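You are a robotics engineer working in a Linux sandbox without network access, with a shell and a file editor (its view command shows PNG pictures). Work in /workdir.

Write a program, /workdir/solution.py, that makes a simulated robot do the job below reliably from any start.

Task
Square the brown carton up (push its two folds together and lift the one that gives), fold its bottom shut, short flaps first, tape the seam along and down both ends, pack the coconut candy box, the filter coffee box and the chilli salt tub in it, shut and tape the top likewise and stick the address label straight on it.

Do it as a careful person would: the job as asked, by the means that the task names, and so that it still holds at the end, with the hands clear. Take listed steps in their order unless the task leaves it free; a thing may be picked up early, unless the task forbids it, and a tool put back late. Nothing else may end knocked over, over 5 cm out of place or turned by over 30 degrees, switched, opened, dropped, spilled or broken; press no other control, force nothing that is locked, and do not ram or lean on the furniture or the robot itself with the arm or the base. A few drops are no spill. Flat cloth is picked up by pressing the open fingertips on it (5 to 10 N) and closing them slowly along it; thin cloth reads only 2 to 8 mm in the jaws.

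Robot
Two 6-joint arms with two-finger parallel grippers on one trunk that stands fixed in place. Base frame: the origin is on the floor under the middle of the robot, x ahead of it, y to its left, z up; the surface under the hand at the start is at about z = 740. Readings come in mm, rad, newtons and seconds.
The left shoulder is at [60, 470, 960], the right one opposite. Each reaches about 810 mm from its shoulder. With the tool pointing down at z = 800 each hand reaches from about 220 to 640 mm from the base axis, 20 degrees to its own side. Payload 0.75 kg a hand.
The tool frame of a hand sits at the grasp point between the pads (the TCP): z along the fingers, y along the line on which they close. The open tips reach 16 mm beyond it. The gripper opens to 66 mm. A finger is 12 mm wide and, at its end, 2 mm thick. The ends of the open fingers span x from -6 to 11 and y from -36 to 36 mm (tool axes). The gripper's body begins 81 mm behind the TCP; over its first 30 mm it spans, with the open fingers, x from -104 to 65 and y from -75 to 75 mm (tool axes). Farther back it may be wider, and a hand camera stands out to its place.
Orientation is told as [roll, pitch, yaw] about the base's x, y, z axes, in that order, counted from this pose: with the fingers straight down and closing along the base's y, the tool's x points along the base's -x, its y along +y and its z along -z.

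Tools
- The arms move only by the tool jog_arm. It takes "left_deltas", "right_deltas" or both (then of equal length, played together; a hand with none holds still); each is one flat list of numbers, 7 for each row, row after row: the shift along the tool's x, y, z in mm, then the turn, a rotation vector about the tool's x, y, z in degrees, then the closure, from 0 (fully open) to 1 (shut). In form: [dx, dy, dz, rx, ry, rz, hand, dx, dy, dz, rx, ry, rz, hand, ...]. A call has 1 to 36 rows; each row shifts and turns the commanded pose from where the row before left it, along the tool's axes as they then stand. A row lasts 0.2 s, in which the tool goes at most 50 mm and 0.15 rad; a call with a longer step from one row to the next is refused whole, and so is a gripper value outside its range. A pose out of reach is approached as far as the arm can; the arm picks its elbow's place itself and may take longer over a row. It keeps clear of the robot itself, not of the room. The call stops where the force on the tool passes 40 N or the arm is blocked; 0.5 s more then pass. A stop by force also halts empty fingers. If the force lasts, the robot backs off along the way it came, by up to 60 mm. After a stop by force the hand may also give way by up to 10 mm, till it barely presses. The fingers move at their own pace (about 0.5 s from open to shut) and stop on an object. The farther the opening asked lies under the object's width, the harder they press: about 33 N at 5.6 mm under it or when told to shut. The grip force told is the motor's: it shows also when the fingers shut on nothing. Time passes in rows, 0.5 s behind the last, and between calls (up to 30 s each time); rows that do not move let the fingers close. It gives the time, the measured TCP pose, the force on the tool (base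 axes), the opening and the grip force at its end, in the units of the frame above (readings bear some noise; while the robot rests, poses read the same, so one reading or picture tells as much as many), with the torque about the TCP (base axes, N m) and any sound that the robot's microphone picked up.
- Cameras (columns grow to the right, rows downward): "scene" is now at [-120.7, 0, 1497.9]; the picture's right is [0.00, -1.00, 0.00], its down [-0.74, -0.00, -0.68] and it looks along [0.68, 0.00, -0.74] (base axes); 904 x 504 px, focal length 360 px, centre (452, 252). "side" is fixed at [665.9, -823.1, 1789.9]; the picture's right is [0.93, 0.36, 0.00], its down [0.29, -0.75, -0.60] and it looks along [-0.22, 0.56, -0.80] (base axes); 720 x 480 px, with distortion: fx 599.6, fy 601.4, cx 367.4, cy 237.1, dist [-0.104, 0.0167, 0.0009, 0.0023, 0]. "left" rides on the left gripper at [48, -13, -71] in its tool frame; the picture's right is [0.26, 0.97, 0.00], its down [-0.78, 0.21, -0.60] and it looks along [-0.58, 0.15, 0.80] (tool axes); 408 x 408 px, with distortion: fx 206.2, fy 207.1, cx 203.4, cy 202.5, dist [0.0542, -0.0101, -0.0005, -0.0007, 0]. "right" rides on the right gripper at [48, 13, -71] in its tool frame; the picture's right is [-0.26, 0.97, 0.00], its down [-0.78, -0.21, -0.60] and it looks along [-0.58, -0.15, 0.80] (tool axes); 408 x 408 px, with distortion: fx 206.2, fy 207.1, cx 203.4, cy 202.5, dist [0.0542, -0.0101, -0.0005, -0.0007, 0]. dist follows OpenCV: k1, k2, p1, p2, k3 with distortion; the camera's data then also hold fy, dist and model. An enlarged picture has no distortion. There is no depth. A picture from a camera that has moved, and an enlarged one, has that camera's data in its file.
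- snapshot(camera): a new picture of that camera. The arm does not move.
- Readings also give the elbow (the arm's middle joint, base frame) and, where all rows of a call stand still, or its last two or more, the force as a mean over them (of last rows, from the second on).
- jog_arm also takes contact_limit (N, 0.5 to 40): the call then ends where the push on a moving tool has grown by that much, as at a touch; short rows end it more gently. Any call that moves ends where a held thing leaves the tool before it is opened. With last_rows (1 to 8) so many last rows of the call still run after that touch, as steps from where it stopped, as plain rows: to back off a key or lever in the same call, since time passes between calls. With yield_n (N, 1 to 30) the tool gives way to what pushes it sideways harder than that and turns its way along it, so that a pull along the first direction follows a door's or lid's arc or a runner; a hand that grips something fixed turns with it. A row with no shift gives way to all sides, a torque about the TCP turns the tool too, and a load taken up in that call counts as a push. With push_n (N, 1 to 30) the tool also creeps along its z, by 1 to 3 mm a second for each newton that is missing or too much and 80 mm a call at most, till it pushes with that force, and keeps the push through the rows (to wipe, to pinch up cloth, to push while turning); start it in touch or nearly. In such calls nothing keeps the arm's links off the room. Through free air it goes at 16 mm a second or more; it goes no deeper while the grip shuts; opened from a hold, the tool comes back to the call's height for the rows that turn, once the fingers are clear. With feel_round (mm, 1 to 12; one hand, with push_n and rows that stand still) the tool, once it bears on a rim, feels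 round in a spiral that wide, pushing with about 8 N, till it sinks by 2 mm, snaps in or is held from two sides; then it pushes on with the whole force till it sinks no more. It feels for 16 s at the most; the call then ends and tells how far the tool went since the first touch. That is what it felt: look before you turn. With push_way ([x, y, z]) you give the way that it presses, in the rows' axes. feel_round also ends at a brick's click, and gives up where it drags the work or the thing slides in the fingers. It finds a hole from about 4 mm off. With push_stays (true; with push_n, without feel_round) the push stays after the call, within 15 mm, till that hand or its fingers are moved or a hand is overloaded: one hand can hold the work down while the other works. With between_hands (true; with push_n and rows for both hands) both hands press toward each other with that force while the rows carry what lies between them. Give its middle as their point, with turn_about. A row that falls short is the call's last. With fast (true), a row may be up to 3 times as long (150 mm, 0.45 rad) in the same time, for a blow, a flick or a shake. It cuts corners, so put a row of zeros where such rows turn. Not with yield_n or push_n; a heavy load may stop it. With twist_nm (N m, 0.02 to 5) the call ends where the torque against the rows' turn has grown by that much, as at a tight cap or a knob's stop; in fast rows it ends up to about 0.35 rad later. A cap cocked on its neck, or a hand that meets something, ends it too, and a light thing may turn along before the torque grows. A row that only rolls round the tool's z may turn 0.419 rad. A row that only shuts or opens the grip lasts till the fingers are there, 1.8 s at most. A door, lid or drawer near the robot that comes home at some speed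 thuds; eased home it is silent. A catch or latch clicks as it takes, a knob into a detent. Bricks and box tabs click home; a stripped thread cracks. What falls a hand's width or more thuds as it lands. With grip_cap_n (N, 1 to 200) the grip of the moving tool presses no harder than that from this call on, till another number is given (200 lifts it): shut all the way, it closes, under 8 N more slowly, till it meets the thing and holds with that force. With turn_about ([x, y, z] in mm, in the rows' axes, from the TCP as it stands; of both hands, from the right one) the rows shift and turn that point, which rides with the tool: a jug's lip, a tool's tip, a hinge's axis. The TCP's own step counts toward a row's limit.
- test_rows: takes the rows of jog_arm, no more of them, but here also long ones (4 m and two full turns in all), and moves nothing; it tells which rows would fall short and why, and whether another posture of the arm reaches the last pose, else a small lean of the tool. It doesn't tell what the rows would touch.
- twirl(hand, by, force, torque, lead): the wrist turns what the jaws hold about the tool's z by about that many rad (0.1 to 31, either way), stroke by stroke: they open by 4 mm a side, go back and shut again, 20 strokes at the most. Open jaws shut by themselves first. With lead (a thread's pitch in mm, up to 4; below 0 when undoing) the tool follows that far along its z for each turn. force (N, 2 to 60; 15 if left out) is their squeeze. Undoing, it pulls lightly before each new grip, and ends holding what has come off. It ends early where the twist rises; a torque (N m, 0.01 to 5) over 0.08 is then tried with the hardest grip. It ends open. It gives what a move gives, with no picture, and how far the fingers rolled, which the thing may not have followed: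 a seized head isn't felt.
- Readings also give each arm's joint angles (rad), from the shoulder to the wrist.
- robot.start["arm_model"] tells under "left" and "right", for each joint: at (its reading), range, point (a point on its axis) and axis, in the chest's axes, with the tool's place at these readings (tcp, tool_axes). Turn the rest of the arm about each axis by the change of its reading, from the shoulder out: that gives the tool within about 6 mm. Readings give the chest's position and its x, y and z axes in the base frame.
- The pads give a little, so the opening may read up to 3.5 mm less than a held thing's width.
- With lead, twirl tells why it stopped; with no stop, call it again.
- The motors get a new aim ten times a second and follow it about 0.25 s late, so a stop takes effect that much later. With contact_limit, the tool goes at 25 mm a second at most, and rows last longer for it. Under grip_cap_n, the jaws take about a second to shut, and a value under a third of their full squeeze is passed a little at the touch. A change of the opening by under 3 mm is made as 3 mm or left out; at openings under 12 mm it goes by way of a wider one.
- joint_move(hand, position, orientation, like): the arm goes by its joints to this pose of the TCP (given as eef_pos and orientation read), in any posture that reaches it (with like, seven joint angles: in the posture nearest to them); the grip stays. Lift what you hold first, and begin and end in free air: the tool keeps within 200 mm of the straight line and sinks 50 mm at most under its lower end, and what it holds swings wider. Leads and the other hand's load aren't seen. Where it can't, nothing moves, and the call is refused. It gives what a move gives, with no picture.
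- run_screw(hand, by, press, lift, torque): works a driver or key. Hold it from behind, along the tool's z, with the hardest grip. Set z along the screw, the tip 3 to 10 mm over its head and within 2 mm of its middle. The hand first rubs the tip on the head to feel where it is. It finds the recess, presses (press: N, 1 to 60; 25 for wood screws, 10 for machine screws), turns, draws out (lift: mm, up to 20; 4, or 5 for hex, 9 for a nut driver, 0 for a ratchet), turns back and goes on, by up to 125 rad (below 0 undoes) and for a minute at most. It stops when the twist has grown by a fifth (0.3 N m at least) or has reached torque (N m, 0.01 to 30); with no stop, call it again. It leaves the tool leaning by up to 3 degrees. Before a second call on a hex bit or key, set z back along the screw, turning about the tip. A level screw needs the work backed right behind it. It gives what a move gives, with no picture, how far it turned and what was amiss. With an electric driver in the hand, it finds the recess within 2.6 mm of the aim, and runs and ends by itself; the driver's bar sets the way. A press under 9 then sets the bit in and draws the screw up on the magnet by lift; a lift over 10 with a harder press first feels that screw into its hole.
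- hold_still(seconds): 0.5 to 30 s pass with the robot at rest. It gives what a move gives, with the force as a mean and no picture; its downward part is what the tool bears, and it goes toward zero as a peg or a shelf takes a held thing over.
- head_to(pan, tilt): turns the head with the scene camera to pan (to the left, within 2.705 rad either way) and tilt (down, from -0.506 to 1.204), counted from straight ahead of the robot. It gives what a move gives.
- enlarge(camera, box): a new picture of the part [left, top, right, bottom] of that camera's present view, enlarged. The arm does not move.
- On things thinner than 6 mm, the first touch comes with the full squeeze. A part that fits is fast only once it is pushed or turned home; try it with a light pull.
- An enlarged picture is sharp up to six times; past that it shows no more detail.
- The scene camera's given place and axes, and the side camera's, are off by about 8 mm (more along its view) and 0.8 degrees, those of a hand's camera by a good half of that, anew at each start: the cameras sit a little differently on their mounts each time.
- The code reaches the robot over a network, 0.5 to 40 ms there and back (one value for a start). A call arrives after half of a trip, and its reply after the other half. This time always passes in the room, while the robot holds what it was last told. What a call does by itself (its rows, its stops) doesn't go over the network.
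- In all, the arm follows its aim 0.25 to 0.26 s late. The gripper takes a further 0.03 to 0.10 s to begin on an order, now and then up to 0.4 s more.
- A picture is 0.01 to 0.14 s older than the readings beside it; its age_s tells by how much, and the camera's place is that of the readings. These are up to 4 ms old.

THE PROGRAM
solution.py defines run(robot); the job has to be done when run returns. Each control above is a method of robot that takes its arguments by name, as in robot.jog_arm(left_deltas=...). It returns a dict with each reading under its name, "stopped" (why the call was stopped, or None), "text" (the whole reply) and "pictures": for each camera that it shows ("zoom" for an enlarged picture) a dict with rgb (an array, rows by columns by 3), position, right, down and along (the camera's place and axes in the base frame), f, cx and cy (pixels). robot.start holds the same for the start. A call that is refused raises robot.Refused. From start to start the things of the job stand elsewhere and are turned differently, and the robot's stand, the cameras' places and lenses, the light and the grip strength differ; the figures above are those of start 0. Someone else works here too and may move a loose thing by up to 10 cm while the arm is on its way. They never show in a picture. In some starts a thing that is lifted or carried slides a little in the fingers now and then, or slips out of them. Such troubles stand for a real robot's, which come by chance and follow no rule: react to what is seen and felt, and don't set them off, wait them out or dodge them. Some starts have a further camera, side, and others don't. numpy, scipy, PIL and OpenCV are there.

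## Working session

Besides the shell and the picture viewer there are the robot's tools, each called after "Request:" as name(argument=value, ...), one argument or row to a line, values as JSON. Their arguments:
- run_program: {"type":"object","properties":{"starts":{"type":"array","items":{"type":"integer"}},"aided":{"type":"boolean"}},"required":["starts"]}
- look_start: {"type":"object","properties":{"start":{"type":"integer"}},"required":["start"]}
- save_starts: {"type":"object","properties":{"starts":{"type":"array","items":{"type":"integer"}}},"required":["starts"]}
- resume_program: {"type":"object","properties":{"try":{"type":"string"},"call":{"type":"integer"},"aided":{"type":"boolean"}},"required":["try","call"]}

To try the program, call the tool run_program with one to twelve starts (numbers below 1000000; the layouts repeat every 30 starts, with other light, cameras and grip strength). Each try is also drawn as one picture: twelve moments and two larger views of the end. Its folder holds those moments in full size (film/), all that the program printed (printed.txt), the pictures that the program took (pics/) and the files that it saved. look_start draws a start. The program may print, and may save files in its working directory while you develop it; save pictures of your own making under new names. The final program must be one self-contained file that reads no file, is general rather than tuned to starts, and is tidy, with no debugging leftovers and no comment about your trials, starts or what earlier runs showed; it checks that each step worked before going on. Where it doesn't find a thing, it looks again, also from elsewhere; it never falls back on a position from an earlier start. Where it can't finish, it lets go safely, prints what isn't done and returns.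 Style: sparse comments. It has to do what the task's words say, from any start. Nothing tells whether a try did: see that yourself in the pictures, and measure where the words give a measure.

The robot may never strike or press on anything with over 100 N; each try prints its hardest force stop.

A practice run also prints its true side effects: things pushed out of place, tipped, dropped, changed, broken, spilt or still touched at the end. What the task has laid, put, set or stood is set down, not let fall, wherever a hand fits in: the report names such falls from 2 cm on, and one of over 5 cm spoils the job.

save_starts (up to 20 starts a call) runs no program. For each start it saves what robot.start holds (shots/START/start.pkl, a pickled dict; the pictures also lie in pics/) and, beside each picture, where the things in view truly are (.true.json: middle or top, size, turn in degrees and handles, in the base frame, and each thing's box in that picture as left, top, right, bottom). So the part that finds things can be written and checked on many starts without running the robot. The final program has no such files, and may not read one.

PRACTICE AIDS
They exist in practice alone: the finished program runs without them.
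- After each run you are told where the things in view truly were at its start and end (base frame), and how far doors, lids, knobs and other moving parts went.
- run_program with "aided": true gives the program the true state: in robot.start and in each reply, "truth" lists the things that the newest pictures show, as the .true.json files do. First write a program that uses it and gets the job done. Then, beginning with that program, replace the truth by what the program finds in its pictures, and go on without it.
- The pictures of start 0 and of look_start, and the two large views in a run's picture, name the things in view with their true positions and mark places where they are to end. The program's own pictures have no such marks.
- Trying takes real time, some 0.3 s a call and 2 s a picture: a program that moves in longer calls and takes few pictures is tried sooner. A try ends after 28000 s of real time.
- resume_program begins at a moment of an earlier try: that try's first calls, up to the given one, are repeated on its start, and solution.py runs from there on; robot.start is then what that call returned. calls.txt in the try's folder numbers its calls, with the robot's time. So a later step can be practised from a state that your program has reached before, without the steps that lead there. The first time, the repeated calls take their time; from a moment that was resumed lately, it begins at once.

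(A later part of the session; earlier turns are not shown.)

```bash
cd /workdir && cat src/c_vision.py src/d_start.py
```

```text
# ---------------------------------------------------------------- shapes

TABLE, WORK_Y = 740, -220
HALF_LENGTH, HALF_WIDTH, BOARD, FLAP = 110, 80, 3, 80
LONG_HINGE, SHORT_HINGE = 51, 47
STRAIGHT, SHUT = (0, 0, 0, 0), (90, 90, 90, 90)

GUN_HEIGHT = 769
GRIP, ROLLER = vec(-85, -17, 0), vec(140, -50, 0)
GUN_HANDLE = cuboid((-153, -23), (-28, -6), (-16, 16))
GUN_ROLL = cylinder(35, 9, 54, (-24, 24))
GUN_DISC = cylinder(35, 9, 33, (24,))
GUN_ROLLER = cylinder(140, -50, 12.5, (-26, 26))

LABEL_HEIGHT = 815
LABEL = cuboid((-57, 57), (-38, 38), (0,))

Good = namedtuple('Good', 'name colour length width height axis')
CANDY = Good('coconut candy box', 'green', 110, 50, 34, None)
COFFEE = Good('filter coffee box', 'red', 90, 52, 40, None)
TUB = Good('chilli salt tub', 'card', 54, 54, 46, 'z')
GOODS = CANDY, TUB, COFFEE

HAND_BODY = np.vstack([cuboid((-37, 20), range(-75, 76, 30), (-75, -97)), cuboid((-100, -70), (-22, 22), (-94,)),
                       cuboid((-113, 60), (-22, 22), (-117,)), cuboid((60,), (0,), (-75,)), cuboid((-35, 35), (-35, 35), (-140, -200))])
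FINGER_SECTIONS = (0, 6, 2, 16), (-4, 9, 7, 6), (-8, 12, 12, -4), (-17, 20, 22, -27), (-27, 27, 26, -50)


class Pose(namedtuple('Pose', 'P R')):
    def at(self, x, y, z):
        return self.P + self.R @ vec(x, y, z)

    def place(self, points):
        return self.P + points @ self.R.T

    @property
    def yaw(self):
        return heading(self.R[:, 1]) - 90


def on_its_side(good):
    return good._replace(width=good.height, height=good.width, axis=good.axis and 'y')


def good_shape(good):
    x, y, z = (vec(-.5, .5) * size for size in good[2:5])
    if good.axis == 'z':
        return cylinder(0, 0, x[1], z)
    return cylinder(0, 0, x[1], y) @ Rx(90) if good.axis else cuboid(x, y, z)


def carton_shape(corner, upper, lower):
    """The panels of the carton: y along its length, z along the tube; flaps in the order far, left, near, right."""
    across = vec(sin(corner), -cos(corner), 0) * HALF_WIDTH
    corners = [across - Y * HALF_LENGTH, across + Y * HALF_LENGTH, Y * HALF_LENGTH - across, -Y * HALF_LENGTH - across]
    panels = []
    for i, hinge in enumerate((LONG_HINGE, SHORT_HINGE) * 2):
        a, b = corners[i], corners[(i + 1) % 4]
        along = unit(b - a)
        out = vec(along[1], -along[0], 0)
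        edge = np.array([a - along * 2, b + along * 2])
        panels.append(np.vstack([edge + Z * z + out * t for z in (hinge, -hinge) for t in (0, BOARD)]))
        edge = np.array([a + along * 2, b - along * 2])
        for up, fold in ((Z, upper[i]), (-Z, lower[i])):
            way, face = up * cos(fold) - out * sin(fold), out * cos(fold) + up * sin(fold)
            panels.append(np.vstack([edge + up * hinge + way * r + face * t for r in (0, FLAP) for t in (0, BOARD)]))
    return np.array(panels)


def lying_shape(x, y, yaw, corner, tilt=0):
    """The carton on its side, by the middle of the wall that it lies on; tilt lifts it about its left fold."""
    R = Rz(yaw) @ Rx(-tilt)
    fold = vec(x, y, TABLE + BOARD) + Rz(yaw) @ Y * HALF_LENGTH
    centre = fold + R @ vec(0, -HALF_LENGTH - HALF_WIDTH * cos(corner), HALF_WIDTH * sin(corner))
    return Pose(centre, R @ Ry(-90)).place(carton_shape(corner, STRAIGHT, STRAIGHT))


def hand_points(way):
    fingers = [cuboid((back, front), vec(-1, 1) * (way.gap / 2 + thick), (z,)) for back, front, thick, z in FINGER_SECTIONS]
    return Pose(way.P - way.R @ TIP, way.R).place(np.vstack([*fingers, HAND_BODY]))


def clearance(points, blocks):
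    """How near the points come to the blocks (pose, half sizes)."""
    beyond = [np.abs((points - pose.P) @ pose.R) - half for pose, half in blocks]
    return min((np.linalg.norm(np.maximum(d, 0), axis=1) + np.minimum(d.max(1), 0)).min() for d in beyond)


def finger_shape(side, gap, length=1., margin=0.):
    tip = cuboid((-margin, 6 + margin), (-margin, 1 + margin), (16 + margin,))
    root = cuboid((-9 - margin, 14 + margin), (-margin, 9.5 + margin), (-8,))
    return (np.vstack([tip, tip + (root - tip) * length]) + Y * gap / 2) * vec(1, side, 1)


# ---------------------------------------------------------------- vision

def find_table_colour(rgb):
    """The table is the bluest thing in view."""
    logs = np.log(cv2.GaussianBlur(rgb.astype(np.float32), (0, 0), 1.5) + 4).reshape(-1, 3)
    logs = logs[logs[:, 2] > np.percentile(logs[:, 2], 80) - .6]
    blue = logs[:, 2] - logs[:, 0]
    return np.median(logs[blue > np.percentile(blue, 97) - .15], 0)


class Sight:
    """A picture with its camera; colours are judged against the blue of the table."""

    def __init__(self, picture, error, table_colour=None):
        self.rgb, self.picture = picture['rgb'], picture
        self.focal, self.centre = picture['f'], vec(picture['cx'], picture['cy'])
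        self.table_colour, self.classes = table_colour, None
        self.correct(error)

    def correct(self, error):
        axes = np.array([self.picture[k] for k in ('right', 'down', 'along')], float)
        self.origin, self.axes = vec(*self.picture['position']) + error[:3] @ axes, rot(error[3:]) @ axes

    def project(self, P):
        d = (P - self.origin) @ self.axes.T
        return self.centre + self.focal * d[..., :2] / d[..., 2:]

    def scale(self, P):
        return self.focal / ((P - self.origin) @ self.axes[2])

    def ground(self, u, z):
        ray = np.concatenate([(u - self.centre) / self.focal, np.ones_like(u[..., :1])], -1) @ self.axes
        return self.origin + ray * (z - self.origin[2]) / ray[..., 2:]

    def colour(self, *names):
        if self.classes is None:
            logs = np.log(cv2.GaussianBlur(self.rgb.astype(np.float32), (0, 0), .8) + 4)
            r, light, b = np.moveaxis(logs - self.table_colour, -1, 0)
            r, b = r - light, b - light
            red = (r > .55) & (b > np.interp(r, (.55, .72, 1.4), (-.42, -.7, -1.04)))
            white = (self.rgb.min(2) > 235) | (light > .25) & (b - r < -.28) & (r > .08) & (r < .4) & (b > -.36)
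            card = ~red & ((r > .36) & (b < np.where(light > -.5, -.45, -.64)) | (light > .15) & (r > .15) & (b < -.36))
            self.classes = {'table': ~white & (b - r > -.28) & (b > -.25) & (r > -.2), 'green': (r < .02) & (b < -.42),
                            'red': red, 'white': white, 'card': card, 'orange': card & (r > .74) & (b < -.95),
                            'warm': r + b / 2 > .32}
        return np.any([self.classes[name] for name in names], 0)

    def tint(self, points):
        """The median hue about these points, whatever the light's strength."""
        u = self.project(points).astype(np.float32)[None]
        logs = np.log(cv2.remap(self.rgb, u[..., 0], u[..., 1], cv2.INTER_LINEAR)[0] + 4.)
        return np.median(logs[:, ::2] - logs[:, 1:2], 0)

    def blobs(self, mask, z, least):
        """Patches of at least that many mm2 at height z, largest first: (area, points on that plane)."""
        mask = cv2.morphologyEx(mask.astype(np.uint8), cv2.MORPH_OPEN, np.ones((3, 3)))
        found = []
        for contour in cv2.findContours(mask, cv2.RETR_EXTERNAL, cv2.CHAIN_APPROX_NONE)[0]:
            points = self.ground(contour[:, 0].astype(float), z)
            area = cv2.contourArea(points[:, :2].astype(np.float32))
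            if area > least:
                found.append((area, points))
        return sorted(found, key=lambda blob: -blob[0])

    def draw(self, parts, size=None, corner=0, zoom=1):
        """The silhouette of convex parts, in the picture or in a window of it."""
        mask = np.zeros(size or self.rgb.shape[:2], np.uint8)
        for part in parts:
            u = (self.project(part) - corner) * zoom
            cv2.fillConvexPoly(mask, cv2.convexHull((u * 16).astype(np.int32)), 1, cv2.LINE_8, 4)
        return mask.astype(np.float32)

    def share(self, parts, *names):
        """Which part of the silhouette has one of these colours."""
        mask = self.draw(parts)
        return float((mask * self.colour(*names)).sum() / max(mask.sum(), 1))

    def explained(self, parts, name):
        """Which part of the patches of that colour that it overlaps the silhouette covers."""
        mask = cv2.dilate(self.draw(parts), np.ones((7, 7))) > 0
        patches = cv2.connectedComponents(cv2.erode(self.colour(name).astype(np.uint8), np.ones((5, 5))))[1]
        return float(mask[np.isin(patches, patches[mask]) & (patches > 0)].sum()) / max(np.isin(patches, patches[mask & (patches > 0)]).sum(), 1)

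    def fit(self, layers, starts, steps, rounds=5, doubt=None):
        """Find the parameters for which the silhouettes cover most of their own colours and least of others.

        layers: (parameters -> convex parts, own colours, other colours). doubt: how far the parameters may
        lie from the start. Gives the parameters and how well they fit, 1 at best.
        """
        u = self.project(np.vstack([part for shape, _, _ in layers for s in starts for part in shape(*s)]))
        margin = 20 + .15 * np.ptp(u, axis=0).max()
        corner, end = (np.clip(bound, 0, self.rgb.shape[1::-1]) for bound in (u.min(0) - margin, u.max(0) + margin))
        extent = np.maximum(end - corner, 20)
        zoom = 360 / math.sqrt(extent.prod())
        size = tuple(int(n) for n in extent * zoom)
        weights = [cv2.warpAffine(self.colour(*own).astype(np.float32) - self.colour(*other),
                                  np.c_[np.eye(2), -corner] * zoom, size).ravel() for _, own, other in layers]

        def masks(x):
            return [self.draw(shape(*x), size[::-1], corner, zoom).ravel() for shape, _, _ in layers]

        def gain(x, start):
            total = sum(m @ w for m, w in zip(masks(x), weights))
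            return total if doubt is None else total - 20 * (((x - start) / doubt) ** 2).sum()

        def climb(x, start, steps, rounds):
            best, moves = gain(x, start), list(np.diag(steps))
            for _ in range(rounds):
                for _ in range(12):
                    origin = x
                    for move in moves + [None]:
                        move = x - origin if move is None else move
                        for sign in (1, -1):
                            while move.any() and (value := gain(x + sign * move, start)) > best:
                                x, best = x + sign * move, value
                    if x is origin:
                        break
                moves = [move / 2 for move in moves]
            return best, x, start

        steps = vec(*steps)
        rough = sorted((climb(vec(*s), vec(*s), steps, 1) for s in starts), key=lambda o: -o[0])
        x = max((climb(x, start, steps / 2, rounds - 1) for _, x, start in rough[:3]), key=lambda o: o[0])[1]
        right, known, area = np.sum([(m @ w, m @ np.abs(w), m.sum()) for m, w in zip(masks(x), weights)], 0)
        return x, float(right / max(known, .3 * area, 1))

    def fingertips(self, way, reach):
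        """Where the two fingertips of a hand at about `way` show: (side, pixel) for those seen clearly."""
        hand = Pose(way.P - way.R @ TIP, way.R)
        bright = cv2.GaussianBlur(self.rgb, (0, 0), 1).max(2).astype(np.float32)
        levels = vec(.5, .62, .74, .86) * min(np.percentile(bright, 70), 170)
        scale = self.scale(way.P)
        n, span = int(36 * scale), int(reach * scale)
        scores, expected = [], []
        for side in (1, -1):
            u = self.project(hand.at(TIP[0], side * way.gap / 2, TIP[2]))
            finger, halo, longer = (self.draw([hand.place(finger_shape(side, way.gap, *size))], (2 * n + 1,) * 2, u - n)
                                    for size in ((1, 0), (.9, 3.5), (1.8, 0)))
            halo *= 1 - longer
            patch = cv2.getRectSubPix(bright, (2 * (n + span) + 1,) * 2, tuple(u))
            darks = [1 / (1 + np.exp((patch - float(level)) / 6)) for level in levels]
            scores.append(np.max([cv2.matchTemplate(dark, finger / finger.sum() - halo / halo.sum(), cv2.TM_CCORR) for dark in darks], 0))
            expected.append(u)
        slack = np.ones((int(8 * scale) | 1,) * 2, np.uint8)
        near = np.zeros_like(scores[0])
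        near[cv2.minMaxLoc(sum(cv2.dilate(s, slack) for s in scores))[3][::-1]] = 1
        peaks = [cv2.minMaxLoc(s * cv2.dilate(near, slack)) for s in scores]
        return [(side, u + peak[3] - span) for side, u, peak in zip((1, -1), expected, peaks) if peak[1] > .78]


def middle(points):
    return vec(*cv2.minAreaRect(points[:, :2].astype(np.float32))[0])


def find_lying(sight, guess, free):
    """The carton on its side: x, y, yaw, corner angle, tilt; `free` says which of them are sought."""
    def filled(x):
        full = vec(*guess[0])
        full[free] = x
        full[3] = np.clip(full[3], 0, 137)
        return full

    def shape(*x):
        return lying_shape(*filled(x))

    x, quality = sight.fit([(shape, ['card'], ['table'])], [vec(*g)[free] for g in guess], vec(8, 8, 4, 6, 3)[free],
                           doubt=vec(30, 30, 4, 90, 90)[free])
    print(f'q{quality:.2f} e{sight.explained(shape(*x), "card"):.2f}', end=' ')  # DEV
    if quality < .9 or sight.explained(shape(*x), 'card') < .8:
        raise Failed('the carton is not seen lying on the table')
    return filled(x)


def find_flat(sight):
    for _, points in sight.blobs(sight.colour('card'), TABLE + 9, 40000):
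        x, y = middle(points)
        guess = [(*(vec(x, y, 0) + Rz(yaw) @ Y * HALF_WIDTH)[:2], yaw, 2, 0) for yaw in (-50, -25, 0, 25, 50)]
        return find_lying(sight, guess, [0, 1, 2])[:3]
    raise Failed('the flat carton is not seen')


def fit_good(sight, good, starts, floor, others):
    def pose(x, y, yaw):
        return Pose(vec(x, y, floor + good.height / 2), Rz(yaw))

    layer = lambda *x: [pose(*x).place(good_shape(good))], [good.colour], others
    x, quality = sight.fit([layer], starts, (4, 4, 8 * (good.axis != 'z')))
    return pose(*x), quality


def find_good(sight, good, ignored):
    """The good as it stands or lies, and its pose."""
    hidden = cv2.dilate(sight.draw(ignored), np.ones((11, 11))) > 0
    mask = cv2.morphologyEx((sight.colour(good.colour) & ~hidden).astype(np.uint8), cv2.MORPH_CLOSE, np.ones((5, 5)))
    options = []
    for area, outline in sight.blobs(mask, TABLE + good.height / 2, .4 * good.length * good.width):
        if area > 3 * good.length * good.width or good.axis and sight.share([outline], 'orange') < .03:
            continue
        patch = sight.draw([outline])
        for form, bonus in ((good, 0), (on_its_side(good), -.1)):
            starts = [(*middle(outline), yaw) for yaw in range(0, 180, 180 if form.axis == 'z' else 30)]
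            pose, quality = fit_good(sight, form, starts, TABLE, ['table'])
            drawn = sight.draw([pose.place(good_shape(form))])
            common = (patch * drawn).sum()
            options.append((quality * common / patch.sum() * (common / drawn.sum()) ** .4 + bonus, form, pose))
    quality, form, pose = max(options, key=lambda o: o[0], default=(0, None, None))
    print('good', good.colour, vec(*[o[0] for o in options]).round(2), end=' ')  # DEV
    if quality < .72:
        raise Failed(f'the {good.name} is not seen')
    return form, pose


def find_gun(sight, known=None):
    def pose(x, y, yaw):
        return Pose(vec(x, y, GUN_HEIGHT) - Rz(yaw) @ vec(35, 9, 0), Rz(yaw))

    def layer(part, own, others):
        return lambda *x: [pose(*x).place(part)], own, others

    layers = [layer(GUN_HANDLE, ['red'], ['table']), layer(GUN_ROLL, ['card', 'red'], ['table']), layer(GUN_DISC, ['red'], ['card'])]
    guesses = [[(*middle(outline), yaw) for yaw in range(-60, 91, 15)]
               for area, outline in sight.blobs(sight.colour('red'), GUN_HEIGHT + 24, 1500)
               if area < 5000 and sight.share([cylinder(*middle(outline), 52, (GUN_HEIGHT + 24,))], 'card') > .3]
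    for starts in guesses + ([[(*known.at(35, 9, 0)[:2], known.yaw)]] if known else []):
        x, quality = sight.fit(layers, starts, (6, 6, 4))
        if quality > .85 and sight.share(layers[0][0](*x), 'red') > .25 and sight.share(layers[1][0](*x), 'card') > .2:
            return pose(*x)
    raise Failed('the tape gun is not seen')


def find_label(sight, z, wanted):
    mask = cv2.morphologyEx(sight.colour('white').astype(np.uint8), cv2.MORPH_CLOSE, np.ones((7, 7)))
    for area, outline in sight.blobs(mask, z, 5000):
        centre, size, angle = cv2.minAreaRect(outline[:, :2].astype(np.float32))
        if abs(max(size) - 114) < 14 and abs(min(size) - 76) < 10 and wanted(vec(*centre)):
            return Pose(vec(*centre, z), Rz(wrap(angle + 90 * (size[1] > size[0]), 180)))
    raise Failed('the label is not seen')


def find_table_edge(sight):
    """The x of the table's near edge where the carton is worked on; the blue rim below it shows 20 mm nearer."""
    xs, ys = np.mgrid[150:450:2., -620:350:10.]
    u = sight.project(np.dstack([xs, ys, np.full_like(xs, TABLE)])).astype(np.float32)
    blue = cv2.remap(sight.colour('table').astype(np.uint8), u[..., 0], u[..., 1], cv2.INTER_NEAREST)
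    solid = cv2.erode(blue, np.ones((5, 1), np.uint8))
    seen = solid.any(0)
    if seen.sum() < 20:
        raise Failed('the table is not seen')
    lines = [xs[solid.argmax(0), 0][seen] - slope * (ys[0, seen] - WORK_Y) for slope in np.linspace(-.2, .2, 41)]
    edges = max(lines, key=lambda e: (np.abs(e - np.percentile(e, 25)) < 4).sum())
    return float(np.percentile(edges, 25)) + 16


# ---------------------------------------------------------------- finding the bearings

HEAD = -.06, .87
SHOWING = [(0, .4, 2.8, -.8, -1.5, -.8), (.1, -.2, 2.4, -1.7, -1.3, -.1), (-.1, .5, 1.9, -1.9, -1.5, -.2),
           (.7, .8, 1.3, -1.9, -1.2, .2), (1, .9, 1.1, -1.3, -1, -.1), (1, .7, 1.6, -.7, -.8, .2),
           (1, .9, .8, 1.2, 1, -1.8), (.4, .1, 1.8, .6, 1.6, -1.8)]
EXPECTED_ERROR = np.r_[6, 6, 9, .01, .01, .01, np.tile(np.r_[vec(1.4, .6, .6, 3.5, .9, 3.5) * DEG, 3, 3, 3], 2)]
RESTING = vec(0, 1.2, 0)


def assume(rig, x):
    rig.camera_error, rig.left.zero, rig.left.mount, rig.right.zero, rig.right.mount = np.split(
        x * EXPECTED_ERROR, (6, 12, 15, 21))


def adjust(job):
    """Solve for the camera's mounting and the arms' errors, from the fingertips seen and the table touched."""
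    rig = job.rig

    def misses(x):
        assume(rig, x)
        out = []
        for side, motors, gap, picture, finger, pixel in job.sightings:
            arm, sight = getattr(rig, side), Sight(picture, rig.camera_error)
            way = arm.way_at(motors + arm.zero)
            out += list((sight.project(way.P + way.R[:, 1] * finger * gap / 2) - pixel) / sight.scale(way.P))
        for side, motors in job.touches:
            arm = getattr(rig, side)
            way = arm.way_at(motors + arm.zero)
            out += [way.P[2] - 3 * abs(way.R[2, 0]) - TABLE] * 3
        return np.r_[out, x * .7]

    plans = [arm.plan - arm.zero for arm in rig.arms]
    for loss in ('soft_l1', 'cauchy'):
        job.errors = least_squares(misses, job.errors, loss=loss, f_scale=3, max_nfev=12).x
    spread = np.median(np.abs(misses(job.errors)[:-len(job.errors)]))
    for arm, plan in zip(rig.arms, plans):
        arm.plan = plan + arm.zero
        arm.goal = arm.way_at(arm.plan)
    rig.wide.correct(rig.camera_error)
    print('cal', len(job.sightings), spread.round(2), rig.camera_error[:3].round(1), *[f'{(a.zero / DEG).round(1)} {a.mount.round(1)}' for a in rig.arms]) if job.touches else 0  # DEV
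    return spread


def calibrate(job):
    """Show the fingertips to the scene camera in several postures."""
    rig = job.rig
    rig.park()
    rig.face(*HEAD)
    rig.table_colour = find_table_colour(rig.wide.rgb)
    shots = []
    for arm in rig.arms:
        poses = np.array(SHOWING) * JOINT_SIGN[arm.side]
        arm.jump(np.r_[PARKED, poses[0, 3:]])
        for q in poses:
            arm.jump(q)
            shots.append((arm, arm.motors, arm.gap, rig.look(arm.now.P, 280)))
        arm.park()
        arm.jump(np.r_[PARKED, RESTING])
    for reach in (70, 20, 6):
        job.sightings = []
        for arm, motors, gap, sight in shots:
            sight.correct(rig.camera_error)
            job.sightings += [(arm.side, motors, gap, dict(sight.picture, rgb=None), *tip)
                              for tip in sight.fingertips(arm.way_at(motors + arm.zero).opened(gap), reach)]
        spread = adjust(job) if job.sightings else 9
    if spread > 2 or min(sum(s[0] == arm.side for s in job.sightings) for arm in rig.arms) < 7:
        raise Failed('the fingertips are not seen clearly')


def touch_table(job):
    """Lower both hands until they rest on the table, and correct the arms' heights by that."""
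    rig = job.rig
    heights = {arm: [arm.now.P[2]] for arm in rig.arms}
    for _ in range(14):
        rig.play({arm: [arm.goal.moved(-Z * 2.5)] for arm in heights})
        for arm, zs in list(heights.items()):
            zs.append(arm.now.P[2])
            if len(zs) > 3 and zs[-4] - zs[-1] < 2.2:
                job.touches += [(arm.side, arm.motors)] * bool(zs[-1] < TABLE + 8.5)
                print('touch', arm.side, vec(*zs).round(1), 'aim', arm.goal.P[2].round(1), end='; ')  # DEV
                del heights[arm]
        if not heights:
            return adjust(job)
    raise Failed('the table is not felt')


def search(rig, find, near=None, height=260):
    """Look for a thing about the place where it should be, then everywhere, then with the arms and the head moved."""
    if near is not None:
        try:
            return find(rig.look(near, height))
        except Failed:
            pass
    try:
        return find(rig.look(vec(430, -80, TABLE), 760))
    except Failed:
        pass
    for pan in (.3, -.4):
        rig.face(pan, HEAD[1])
        try:
            return find(rig.look(vec(430, 700 * pan, TABLE), 760))
        except Failed as failure:
            reason = failure
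        finally:
            rig.face(*HEAD)
    raise reason


class Job:
    """What is known of the things, and how often the present step has been tried."""

    def __init__(self, rig):
        self.rig, self.left, self.right = rig, rig.left, rig.right
        self.edge = self.work = self.lying = self.box = self.label = None
        self.gun = self.gun_home = self.gun_left = self.carried = None
        self.goods, self.packed, self.sightings, self.touches = {}, [], [], []
        self.errors = np.zeros(len(EXPECTED_ERROR))
        self.folded, self.tries = False, 0


def obstacles(job, but=None):
    """Blocks to keep clear of: goods, the label and its feeder, the tape gun and the standing carton."""
    gun, label = job.gun_home, job.label
    blocks = [(pose, vec(*good[2:5]) / 2) for good, pose in job.goods.items() if good != but]
    blocks += [(label, vec(58, 39, 4)), (Pose(label.at(26, 0, -35), label.R), vec(61, 62, 38)),
               (Pose(gun.at(0, -25, 0), gun.R), vec(155, 22, 18))]
    blocks += [(Pose(gun.at(35, 9, 0), Rz(a)), vec(54, 22, 26)) for a in (0, 45, 90, 135)]
    return blocks + [(job.box, vec(88, 118, 135))] * bool(job.box)


def see_flat(job):
    x, y, yaw = search(job.rig, find_flat)
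    job.lying = vec(x, y, yaw, 2, 0)
    return Pose(vec(x, y, TABLE), Rz(yaw))


def see_label(job):
    near = job.label and job.label.P
    job.label = search(job.rig, lambda sight: find_label(sight, LABEL_HEIGHT, lambda p: p[1] > -50), near)
    return job.label


def see_goods(job):
    """Look for the goods that are not packed yet."""
    carton = job.box.place(carton_shape(90, STRAIGHT, SHUT)) if job.box else lying_shape(*job.lying)
    ignored = [*carton, job.gun_home.place(np.vstack([GUN_HANDLE, GUN_ROLL]))]
    known = {good.name: pose.P for good, pose in job.goods.items()}
    job.goods = dict(search(job.rig, lambda sight: find_good(sight, good, ignored), known.get(good.name))
                     for good in GOODS if all(good.name != other.name for other in job.packed))


def survey(job):
    rig = job.rig
    calibrate(job)
    job.edge = search(rig, find_table_edge)
    job.work = vec(np.clip(job.edge + 90, 365, 410), WORK_Y, TABLE)
    job.gun_home = job.gun_left = search(rig, find_gun)
    see_flat(job)
    see_label(job)
    see_goods(job)
    compare(job); print('edge', job.edge)  # DEV
```

```bash
cd /workdir && cat src/g_tape.py src/z_run.py dev/tail.py
```

```text
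# ---------------------------------------------------------------- the tape gun

IN_LINE = frame(-X, Z)


def gun_in_hand(tilt, slip, across):
    """The gun's pose in the tool's axes."""
    R = Rx(1) @ Ry(tilt) @ IN_LINE
    return Pose(vec(across, 0, 6) + R @ (X * slip - GRIP), R)


def find_held_gun(sight, hand):
    def placed(*parts):
        return lambda *x: [hand.place(gun_in_hand(*x).place(points)) for points in parts]

    layer = placed(GUN_HANDLE, GUN_ROLL), ['card', 'red'], ['table', 'white']
    x, quality = sight.fit([layer], [(tilt, 0, -4) for tilt in range(-45, 31, 15)], (4, 6, 3), doubt=vec(90, 20, 4))
    print('held gun', x.round(1), round(quality, 2), gun_in_hand(*x).at(*ROLLER).round(1), end=' ')  # DEV
    if quality < .7 or abs(x[1]) > 45 or sight.share(placed(GUN_ROLL)(*x), 'card') < .15:
        raise Failed('the tape gun is not seen in the hand')
    return x


def see_held_gun(job):
    """Look at the hanging gun edge-on, and make its roller the working point."""
    rig, right = job.rig, job.right
    if right.gap < 12:
        raise Failed('the tape gun has slipped out of the fingers')
    hand = Pose(*right.now[:2])
    x = find_held_gun(rig.look(hand.at(0, 0, 100), 320), hand)
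    job.gun = gun_in_hand(*x)
    right.load = job.gun.at(30, 0, 0), Z * 4.5
    print(gun_rel(job))  # DEV
    return x[0]


def see_gun(job, expected):
    return search(job.rig, lambda sight: find_gun(sight, expected), expected.P)


def showing_gun(job, lean=0):
    P = vec(job.work[0], -490, TABLE + 290)
    return Way(P, Rz(heading(P - job.rig.wide.origin) + 90) @ Ry(-lean) @ DOWN, 0)


def take_gun(job):
    """Lift the gun by its handle; its weight swings it down until it hangs in line with the fingers."""
    right = job.right
    right.withdraw()
    gun = see_gun(job, job.gun_home)
    right.work_with(ZERO)

    def way(shift, lean=15, gap=58):
        return Way(gun.at(*GRIP + shift), gun.R @ Ry(-lean) @ DOWN, gap)

    def lift():
        return [way(vec(10, 0, 80), 15, 0), way(vec(0, 0, 160), 8, 0), way(vec(-20, 0, 250), 0, 0), showing_gun(job)]

    right.enter([way(Z * 110), way(ZERO)] + lift())
    gun = see_gun(job, gun)
    if job.gun_left and norm(gun.P - job.gun_left.P) > 15:
        job.gun_home = gun
    job.gun_left = gun
    right.go(way(Z * 110), way(Z * 40))
    right.go(way(ZERO), step=15)
    right.grip(0, grip_cap_n=200)
    if not 15 < right.gap < 28:
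        right.grip(58)
        raise Failed('the handle of the tape gun is not in the fingers')
    job.gun, job.gun_left = gun_in_hand(0, 0, -4), None
    right.load = Z * 60, Z * 3.5
    right.go(*lift(), step=20)
    lean = -see_held_gun(job) + 17
    for _ in range(3):
        right.go(showing_gun(job, lean), turn=.08, hold=2)
        right.go(showing_gun(job, 10), turn=.08, hold=1)
        if see_held_gun(job) > 9:
            break
        lean += 10
    right.work_with(job.gun.at(*ROLLER))


def put_gun_back(job):
    """Stand the gun on its nose and let it down about that."""
    right, home = job.right, job.gun_home
    tilt = heading(job.gun.R[::-2, 0])
    right.work_with(ZERO)

    def way(pitch, lean, up=0):
        P = home.at(141, -17, -29) + home.R @ Ry(pitch) @ vec(-235, 0, 29)
        return Way(P + Z * up, home.R @ Ry(-lean) @ DOWN, 0)

    right.go(way(70, tilt + 20, 70), way(70, tilt + 20, 20), turn=.1)
    right.load = Z * 60, Z * 3
    right.go(way(68, tilt + 20), way(50, 28), way(30, 20), way(15, 15), way(0, 15, -1), step=14)
    right.load = ZERO, ZERO
    print('laid', lags(job), truth_gun(job).P)  # DEV
    right.grip(50)
    job.gun = None
    right.shift(Z * 130, step=25)
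    right.work_with(TIP)
    gun = see_gun(job, home)
    print('back', gun.P - home.P, gun.yaw - home.yaw)  # DEV
    if norm(gun.P - home.P) > 35 or abs(wrap(gun.yaw - home.yaw)) > 20:
        raise Failed('the tape gun is not back in its place')
    job.gun_left = gun


# ---------------------------------------------------------------- taping

END = HALF_LENGTH + BOARD
ON_TOP, ON_END, DOWN_END = LID + 12.5, END + 12.5, LID - 66


def rolling(job, y, z, slant):
    """The roller at that place over the seam, with the gun slanting to the right."""
    box = job.box
    return Way(box.at((-2, -2, -10, 8, -16, 14)[job.tries], y, z), box.R @ Rx(slant) @ DOWN @ IN_LINE @ job.gun.R.T, 0)


def hover(job, *stations):
    job.right.go(*[rolling(job, *station) for station in stations], turn=.1)


def stroke(job, push, *stations):
    """Set the roller on at the first station with just that force, and roll it through the others."""
    rig, left, right = job.rig, job.left, job.right
    push, ways = job.box.R @ push, [rolling(job, *station) for station in stations]
    hold = left.goal
    braced = hold.pushing(hold.F - push * vec(.7, .7, 0))
    trace(job, 'hover')  # DEV
    right.go(ways[0].moved(-14 * unit(push)), step=12)
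    rig.both((braced, right.goal.pushing(push)), step=5)
    rig.settle(right)
    trace(job, 'on')  # DEV
    miss = right.goal.P - ways[0].P
    for way in ways[1:]: rig.both((braced, way.moved(miss).pushing(push)), step=10, turn=.08); trace(job, 'at')  # DEV
    rig.both(*[(braced, way.moved(miss).pushing(push)) for way in ways[1:]], step=10, turn=.08)  # FINAL
    rig.both((hold, ways[-1].moved(-10 * unit(push))), step=12)


def bare_spots(sight, box, spots):
    """Those of the spots (y, z) on the seam's line that look no different from the card beside them."""
    def tint(y, z, xs):
        return sight.tint(box.place(cuboid(xs, (y,), (z,))))

    print([round(norm(tint(*spot, range(-9, 10, 2)) - tint(*spot, [*range(-62, -40, 2), *range(42, 64, 2)])), 2) for spot in spots])  # DEV
    return [spot for spot in spots
            if norm(tint(*spot, range(-9, 10, 2)) - tint(*spot, [*range(-62, -40, 2), *range(42, 64, 2)])) < .07]


def seam_is_bare(job):
    return len(bare_spots(job.rig.look(job.box.at(0, 0, LID), 260), job.box, [(y, LID) for y in range(-45, 20, 10)])) > 3


def tack(job):
    """A first piece of tape keeps the long flaps down."""
    hover(job, (-240, ON_TOP + 10, 30), (-130, ON_TOP + 40, 40), (0, ON_TOP + 18, 40))
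    stroke(job, -Z * 8, (0, ON_TOP, 40), (-70, ON_TOP, 40))
    hover(job, (-220, ON_TOP + 50, 40))
    if seam_is_bare(job):
        raise Failed('the tape has not taken')


def holding(box, x, height=0):
    return Way(box.at(x, 50, LID + height), box.R @ aimed(-42, 35), 0)


def hold_down(job, x):
    """The left fingertips press on the top, x from the seam."""
    left, box = job.left, job.box
    left.go(Way(left.goal.P), Way(left.goal.P + Z * 10), holding(box, x, 20), step=20)
    left.go(holding(box, x, 4), holding(box, x, 4).pushing(-Z * 20), step=10)
    job.rig.settle(left)


def run_tape(job):
    """Up the left end, along the seam and down the right end, where the blade cuts."""
    left, box = job.left, job.box
    left.withdraw()
    left.enter([holding(box, -54, 30).backed(60), holding(box, -54), holding(box, 0)])
    hold_down(job, -54)
    hover(job, (-110, ON_TOP + 45, 38), (ON_END + 22, ON_TOP + 25, 25), (ON_END + 18, LID - 20, 12), (ON_END + 12, DOWN_END, 3))
    stroke(job, -Y * 6, (ON_END - 10, DOWN_END, 3), (ON_END - 10, LID + 6, 8))
    hover(job, (ON_END + 5, ON_TOP + 20, 15), (60, ON_TOP + 18, 25))
    stroke(job, -Z * 8, (60, ON_TOP, 25), (95, ON_TOP, 25), (-END - 25, ON_TOP, 30))
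    hover(job, (-ON_END - 40, ON_TOP + 5, 45), (-ON_END - 25, LID - 20, 64))
    hold_down(job, 0)
    stroke(job, Y * 7, *[(-ON_END - 4, LID - depth, slant) for depth, slant in ((20, 64), (-6, 64), (56, 64), (56, 42))])
    hover(job, (-ON_END - 120, DOWN_END + 30, 30))
    trace(job, 'off')  # DEV
    left.withdraw()


def clear_gun(job):
    """From wherever the roller is, take the gun up and to the right of the carton."""
    right, box = job.right, job.box
    _, y, z = (right.now.P - box.P) @ box.R
    if right.point[2] > 100 and y > -ON_END - 60:
        aside = 20 * np.sign(y) * (z < LID + 8)
        right.go(right.now.moved(box.R @ vec(0, aside, 10)), rolling(job, y + aside, ON_TOP + 40, 25 if y > 0 else 40),
                 rolling(job, -220, ON_TOP + 50, 40), step=20)


def check_tape(job):
    rig, box = job.rig, job.box
    views = at_ends(Pose(box.at(0, 0, LID + 10), box.R), END + 80, 32, 0, OPEN)
    rig.enter([raised(views, 40), views])
    rig.both(views)
    box = see_box(job, SHUT)
    bare = bare_spots(rig.look(box.at(0, 0, LID), 260), box, [(y, LID) for y in range(-104, 105, 13)])
    for arm in rig.arms:
        bare += bare_spots(arm.look(), box, [(END * arm.outward[1], LID - depth) for depth in (12, 23, 34, 45)])
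    return bare


def tape(job):
    hold_flaps(job)
    see_box(job, SHUT)
    if not job.gun: take_gun(job); mark(job, 'gun')  # DEV
    take_gun(job)  # FINAL
    if seam_is_bare(job):
        tack(job)
    run_tape(job)
    put_gun_back(job)
    if check_tape(job):
        raise Failed('the tape does not cover the seam and both ends')


def turn_over(job):
    """Squeeze the end walls at the carton's balance and roll it upright."""
    rig, start = job.rig, see_box(job, SHUT)
    end = vec(*job.work[:2], UPRIGHT)
    first, high, last = INVERTED - 10, INVERTED + 45, UPRIGHT + 10

    def held(u, z, dip, reach=112):
        P = start.P + (end - start.P) * u
        return at_ends(Pose(vec(*P[:2], z), Rz(start.yaw * (1 - u))), reach, dip, 180 - 180 * u)

    carry = [held(0, first + 30, -8)] + [held(u, high, 14 * u - 7) for u in np.linspace(0, 1, 13)[1:-1]] + [held(1, INVERTED, 7)]
    away = held(1, last + 70, 30, 190)
    rig.enter([held(0, high, -20, 190), held(0, first, -20, 140)] + carry + [held(1, last, 30), away])
    unmoved(job, SHUT)
    rig.both(held(0, first + 10, -20, 150), held(0, first, -20, 130))
    rig.both(held(0, first, -20), squeezing(held(0, first, -20), 16), step=10, hold=1)
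    print('squeeze', lags(job), truth_box(job))  # DEV
    rig.both(squeezing(carry[0], 16), step=10)
    print('lifted', lags(job), truth_box(job))  # DEV
    rig.both(*[squeezing(pair, 16) for pair in carry[1:]], step=20, turn=.1)
    print('rolled', lags(job), truth_box(job))  # DEV
    rig.both(*[squeezing(held(1, last + up, dip), 16) for up, dip in ((32, 13), (12, 23), (-4, 30))], step=12, hold=1)
    print('down', lags(job), truth_box(job))  # DEV
    rig.both(held(1, last - 2, 30), held(1, last + 2, 30, 125), step=8)
    rig.both(away)
    job.box, job.folded = Pose(end, np.eye(3)), False
    see_box(job, STRAIGHT)


# ---------------------------------------------------------------- the job

STEPS = [('finding the things', survey, 2), ('squaring the carton up', square_up, 5), ('standing it bottom up', stand, 3),
         ('folding the bottom shut', shut, 4), ('taping the bottom', tape, 6), ('turning the carton upright', turn_over, 3),
         ('packing the goods', pack, 8), ('folding the top shut', shut, 4), ('taping the top', tape, 6),
         ('sticking the label on', stick_label, 4)]


def let_go(job):
    """Put the tape gun down if it is in the hand, and park both arms."""
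    for _ in range(3):
        try:
            if job.gun and job.right.gap > 10:
                clear_gun(job)
                put_gun_back(job)
            job.gun = None
            return job.rig.withdraw()
        except Failed as failure:
            print('While letting go:', failure)


def attempt(job, name, step, tries):
    tries = min(tries, TRIES)  # DEV
    for job.tries in range(tries):
        try:
            step(job)
            return True
        except Failed as failure:
            print(f'Trouble {name}: {failure}.')
            trouble(job, failure)  # DEV
            let_go(job)
    return False


def run(robot):
    job = Job(Rig(robot))
    begin(job)  # DEV
    for done, step in enumerate(STEPS):
        if done < job.done: continue  # DEV
        if done >= LAST: return  # DEV
        if not attempt(job, *step):
            print('Not done:', ', '.join(name for name, _, _ in STEPS[done:]) + '.')
            return
        job.done = done + 1; mark(job, step[1].__name__)  # DEV
    print('The carton is packed, taped and labelled.')


# ================================================================ DEV
import pickle, glob, time, traceback
from PIL import Image
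np.set_printoptions(linewidth=200, formatter={'float': lambda v: f'{v:.4g}' if abs(v) > .005 else '0'})
TRUTH = {}
LAST = 99
TRIES = 3
_call = Rig.call
def _counted(self, tool, **k):
    self.n = getattr(self, 'n', 0) + 1
    r = _call(self, tool, **k)
    self.t = r.get('time', getattr(self, 't', 0))
    for t in r.get('truth') or []: TRUTH[t['name'].replace('brown carton ', '')] = t
    if r.get('stopped'): print('STOP', self.n, r['stopped'][:130])
    if 'as far as the arm can' in r.get('text', ''): print('SHORT', self.n, r['text'].split('as far as the arm can')[1][:100])
    for l in r.get('text', '').split('\n'):
        if 'heard' in l.lower(): self.heard = getattr(self, 'heard', []) + [l[7:70]]
    for h in SHOULDER:
        if h + '_wrist_force' in r: getattr(self, h).F = vec(*r[h + '_wrist_force'])
    return r
Rig.call = _counted
def truth(job):
    if 'truth' in job.rig.robot.start: job.rig.call('snapshot', camera='scene')
    return TRUTH
def truth_lying(job):
    T = truth(job)
    if 'brown carton' not in T: return ''
    c = T['brown carton']; return f"| true {c['centre']} {c['yaw'] + 90} tilt {c['tilt']} wall {T['left wall']['now']}"
def truth_box(job):
    T = truth(job)
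    if not {'brown carton', 'left wall', 'right wall'} <= set(T): return ''
    c = T['brown carton']; P = (vec(*T['left wall']['centre']) + vec(*T['right wall']['centre'])) / 2
    f = lambda e: [round(T.get(f'{n} {e} flap', {'now': -99})['now']) for n in ('back', 'left', 'front', 'right')]
    return f"| true {P.round()} {wrap(c['yaw'] + 90, 180)} tilt {c['tilt']} wall {T['left wall']['now']} bot {f('bottom')} top {f('top')}"
def lags(job):
    h = getattr(job.rig, 'heard', []); job.rig.heard = []
    return ' '.join(f"{a.side[0]} {(a.now.P - a.goal.P).round()} F{a.F.round()} w{a.gap:.0f}" for a in job.rig.arms) + (f' {h}' if h else '')
def compare(job):
    T = truth(job); out = []
    for n, p in [(g.name, p) for g, p in job.goods.items()] + [('red tape gun', job.gun_home), ('address label', job.label)]:
        if n in T: out.append(f"{n.split()[1]} {(p.P - T[n]['centre'])[:2].round(1)} {wrap(heading(p.R[:, 0]) - T[n]['yaw'], 90):.1f}")
    print('errors', *out, 'work', job.work)
def shot(job, name, P=None, size=420, side=True):
    P = vec(380, -220, 840) if P is None else P
    Image.fromarray(job.rig.look(P, size).rgb).save(name + 'c.png')
    c = SIDE.get('c')
    if c and side:
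        s = Sight(dict(c, rgb=None), np.zeros(6)); u = s.project(P); h = vec(1.5, 1) * size * s.scale(P) / 2
        box = np.r_[np.maximum(u - h, 0), np.minimum(u + h, (720, 480))]
        Image.fromarray(job.rig.call('enlarge', camera='side', box=[int(v) for v in box])['pictures']['zoom']['rgb']).save(name + 'i.png')
SIDE = {}
def plain(v):
    if isinstance(v, Pose): return ('@pose', v.P, v.R)
    if isinstance(v, Way): return ('@way', *v)
    if isinstance(v, Good): return ('@good', *v)
    if isinstance(v, Sight): return ('@sight', dict(v.picture, rgb=v.rgb[..., :0]))
    if isinstance(v, list): return [plain(x) for x in v]
    if isinstance(v, dict): return {plain(k): plain(x) for k, x in v.items()}
    return v
def unplain(v):
    if isinstance(v, tuple) and v and isinstance(v[0], str):
        if v[0] == '@pose': return Pose(*v[1:])
        if v[0] == '@way': return Way(*v[1:])
        if v[0] == '@good': return Good(*v[1:])
        if v[0] == '@sight': return Sight(v[1], np.zeros(6))
    if isinstance(v, list): return [unplain(x) for x in v]
    if isinstance(v, dict): return {unplain(k): unplain(x) for k, x in v.items()}
    return v
def objs(job): return job, job.rig, job.left, job.right
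def mark(job, name):
    job.rig.wait(.5)
    st = [plain({k: v for k, v in o.__dict__.items() if k not in ('rig', 'robot', 'left', 'right', 'arms')}) for o in objs(job)]
    with open('state2.pkl', 'ab') as f: pickle.dump((job.rig.t, np.r_[job.left.motors, job.right.motors], st, TRUTH, SIDE), f)
    print('MARK', name, job.rig.n, 't', round(job.rig.t))
def restore(job):
    import os
    t = job.rig.robot.start['time']; key = np.r_[job.left.motors, job.right.motors]; found = []
    for fn in sorted(glob.glob('../*_' + os.getcwd().split('_')[-1] + '/state2.pkl'), reverse=True)[:12]:
        with open(fn, 'rb') as f:
            while True:
                try: t1, k1, st, T, S = pickle.load(f)
                except EOFError: break
                found.append((abs(t1 - t) / (300 + t * 2) + np.abs(k1 - key).max(), fn, t1, st, T, S))
    d, fn, t1, st, T, S = min(found, key=lambda o: o[0])
    print('RESTORED', fn, round(d, 3), t1, t)
    if d > .12: raise SystemExit('NOT RESTORED')
    for o, d in zip(objs(job), st): o.__dict__.update({k: v for k, v in unplain(d).items() if k not in ('motors', 'told', 'gap', 'n')})
    job.packed = job.packed or []; TRUTH.update(T); SIDE.update(S); job.rig.wide.correct(job.rig.camera_error)
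    job.rig.n = [s['n'] for s in st if 'n' in s][0]
def begin(job):
    robot = job.rig.robot; job.done = 0
    if robot.start['time'] > 0: restore(job)
    elif 'side' in robot.start['pictures']: SIDE['c'] = dict(robot.start['pictures']['side'], rgb=None)
def trouble(job, e):
    print('  FAILED call', job.rig.n, 't', round(job.rig.t), lags(job), truth_box(job), [f'{l.name}:{l.lineno}' for l in traceback.extract_tb(e.__traceback__)[2:5]]); shot(job, f'fail{job.rig.n}')
import builtins
def print(*a, **k):
    with open('log.txt', 'a') as f: builtins.print(*a, **k, file=f)
    if a and str(a[0]).startswith(('Trouble', 'Not done', 'The carton is', 'While')): builtins.print(*a, **k)
IN_LINE_ = frame(-X, Z)
def truth_gun(job):
    T = truth(job)
    if 'red tape gun' not in T: return None
    g = T['red tape gun']; C = vec(*g['centre']); H = vec(*g['handles'][0]); R1 = job.right.now.R @ IN_LINE_ if C[2] > 800 else Rz(g['yaw'])
    def res(w):
        R = rot(w) @ R1; hx = math.hypot(R[0, 0], R[1, 0])
        return np.r_[(R @ vec(-93.2, -17, 0) - (H - C)) / .5, (math.acos(np.clip(R[2, 2], -1, 1)) / DEG - g['tilt']) / .4, hx * wrap(heading(R[:, 0]) - g['yaw']) / .4, w / .3]
    return Pose(C, rot(least_squares(res, np.ones(3) * .01).x) @ R1)
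def gun_rel(job):
    G = truth_gun(job)
    if G is None: return ''
    w = job.right.now; p = w.P - w.R @ job.right.point
    return f'| true roller in tool {(w.R.T @ (G.at(140, -50, 0) - p)).round(1)} turn {(rotvec(w.R.T @ G.R @ IN_LINE_.T) / DEG).round(1)}'
def roller(job):
    G = truth_gun(job); T = TRUTH
    if G is None: return lags(job)
    c = T['brown carton']; R = Rz(wrap(c['yaw'] + 90, 180)); P = (vec(*T['left wall']['centre']) + vec(*T['right wall']['centre'])) / 2
    h = getattr(job.rig, 'heard', []); job.rig.heard = []; M = R.T @ G.R
    return f"{(R.T @ (G.at(140, -50, 0) - P)).round()} psi {math.atan2(M[1, 0], -M[2, 0]) / DEG:.0f} tilt {M[0, 0] / DEG:.0f} F{job.right.F.round()} box {(P - job.box.P).round()} {h or ''}"
def truth_good(job, good, pose):
    T = truth(job)
    if good.name not in T: return ''
    g = T[good.name]
    return f"| good {(pose.R.T @ (vec(*g['centre']) - pose.P)).round()} yaw {wrap(g['yaw'] - pose.yaw, 180):.0f} tilt {g.get('tilt')}"
def truth_label(job, pose):
    g = truth(job).get('address label')
    return g and f"| label {(pose.R.T @ (vec(*g['centre']) - pose.P)).round()} yaw {wrap(g['yaw'] + 90 - pose.yaw, 180):.0f} tilt {g.get('tilt')}"
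_arm_init = Arm.__init__
def _init(self, rig, side, reply):
    _arm_init(self, rig, side, reply if side in reply['pictures'] else dict(reply, pictures={side: {'rgb': np.random.randint(0, 255, (9, 9, 3))}}))
Arm.__init__ = _init
def trace(job, what):
    r = job.right; b = job.box
    print(what, 'aim', ((r.goal.P - b.P) @ b.R).round(), 'lag', ((r.now.P - r.goal.P) @ b.R).round(), f'w{r.gap:.0f}', 'true', roller(job))
```

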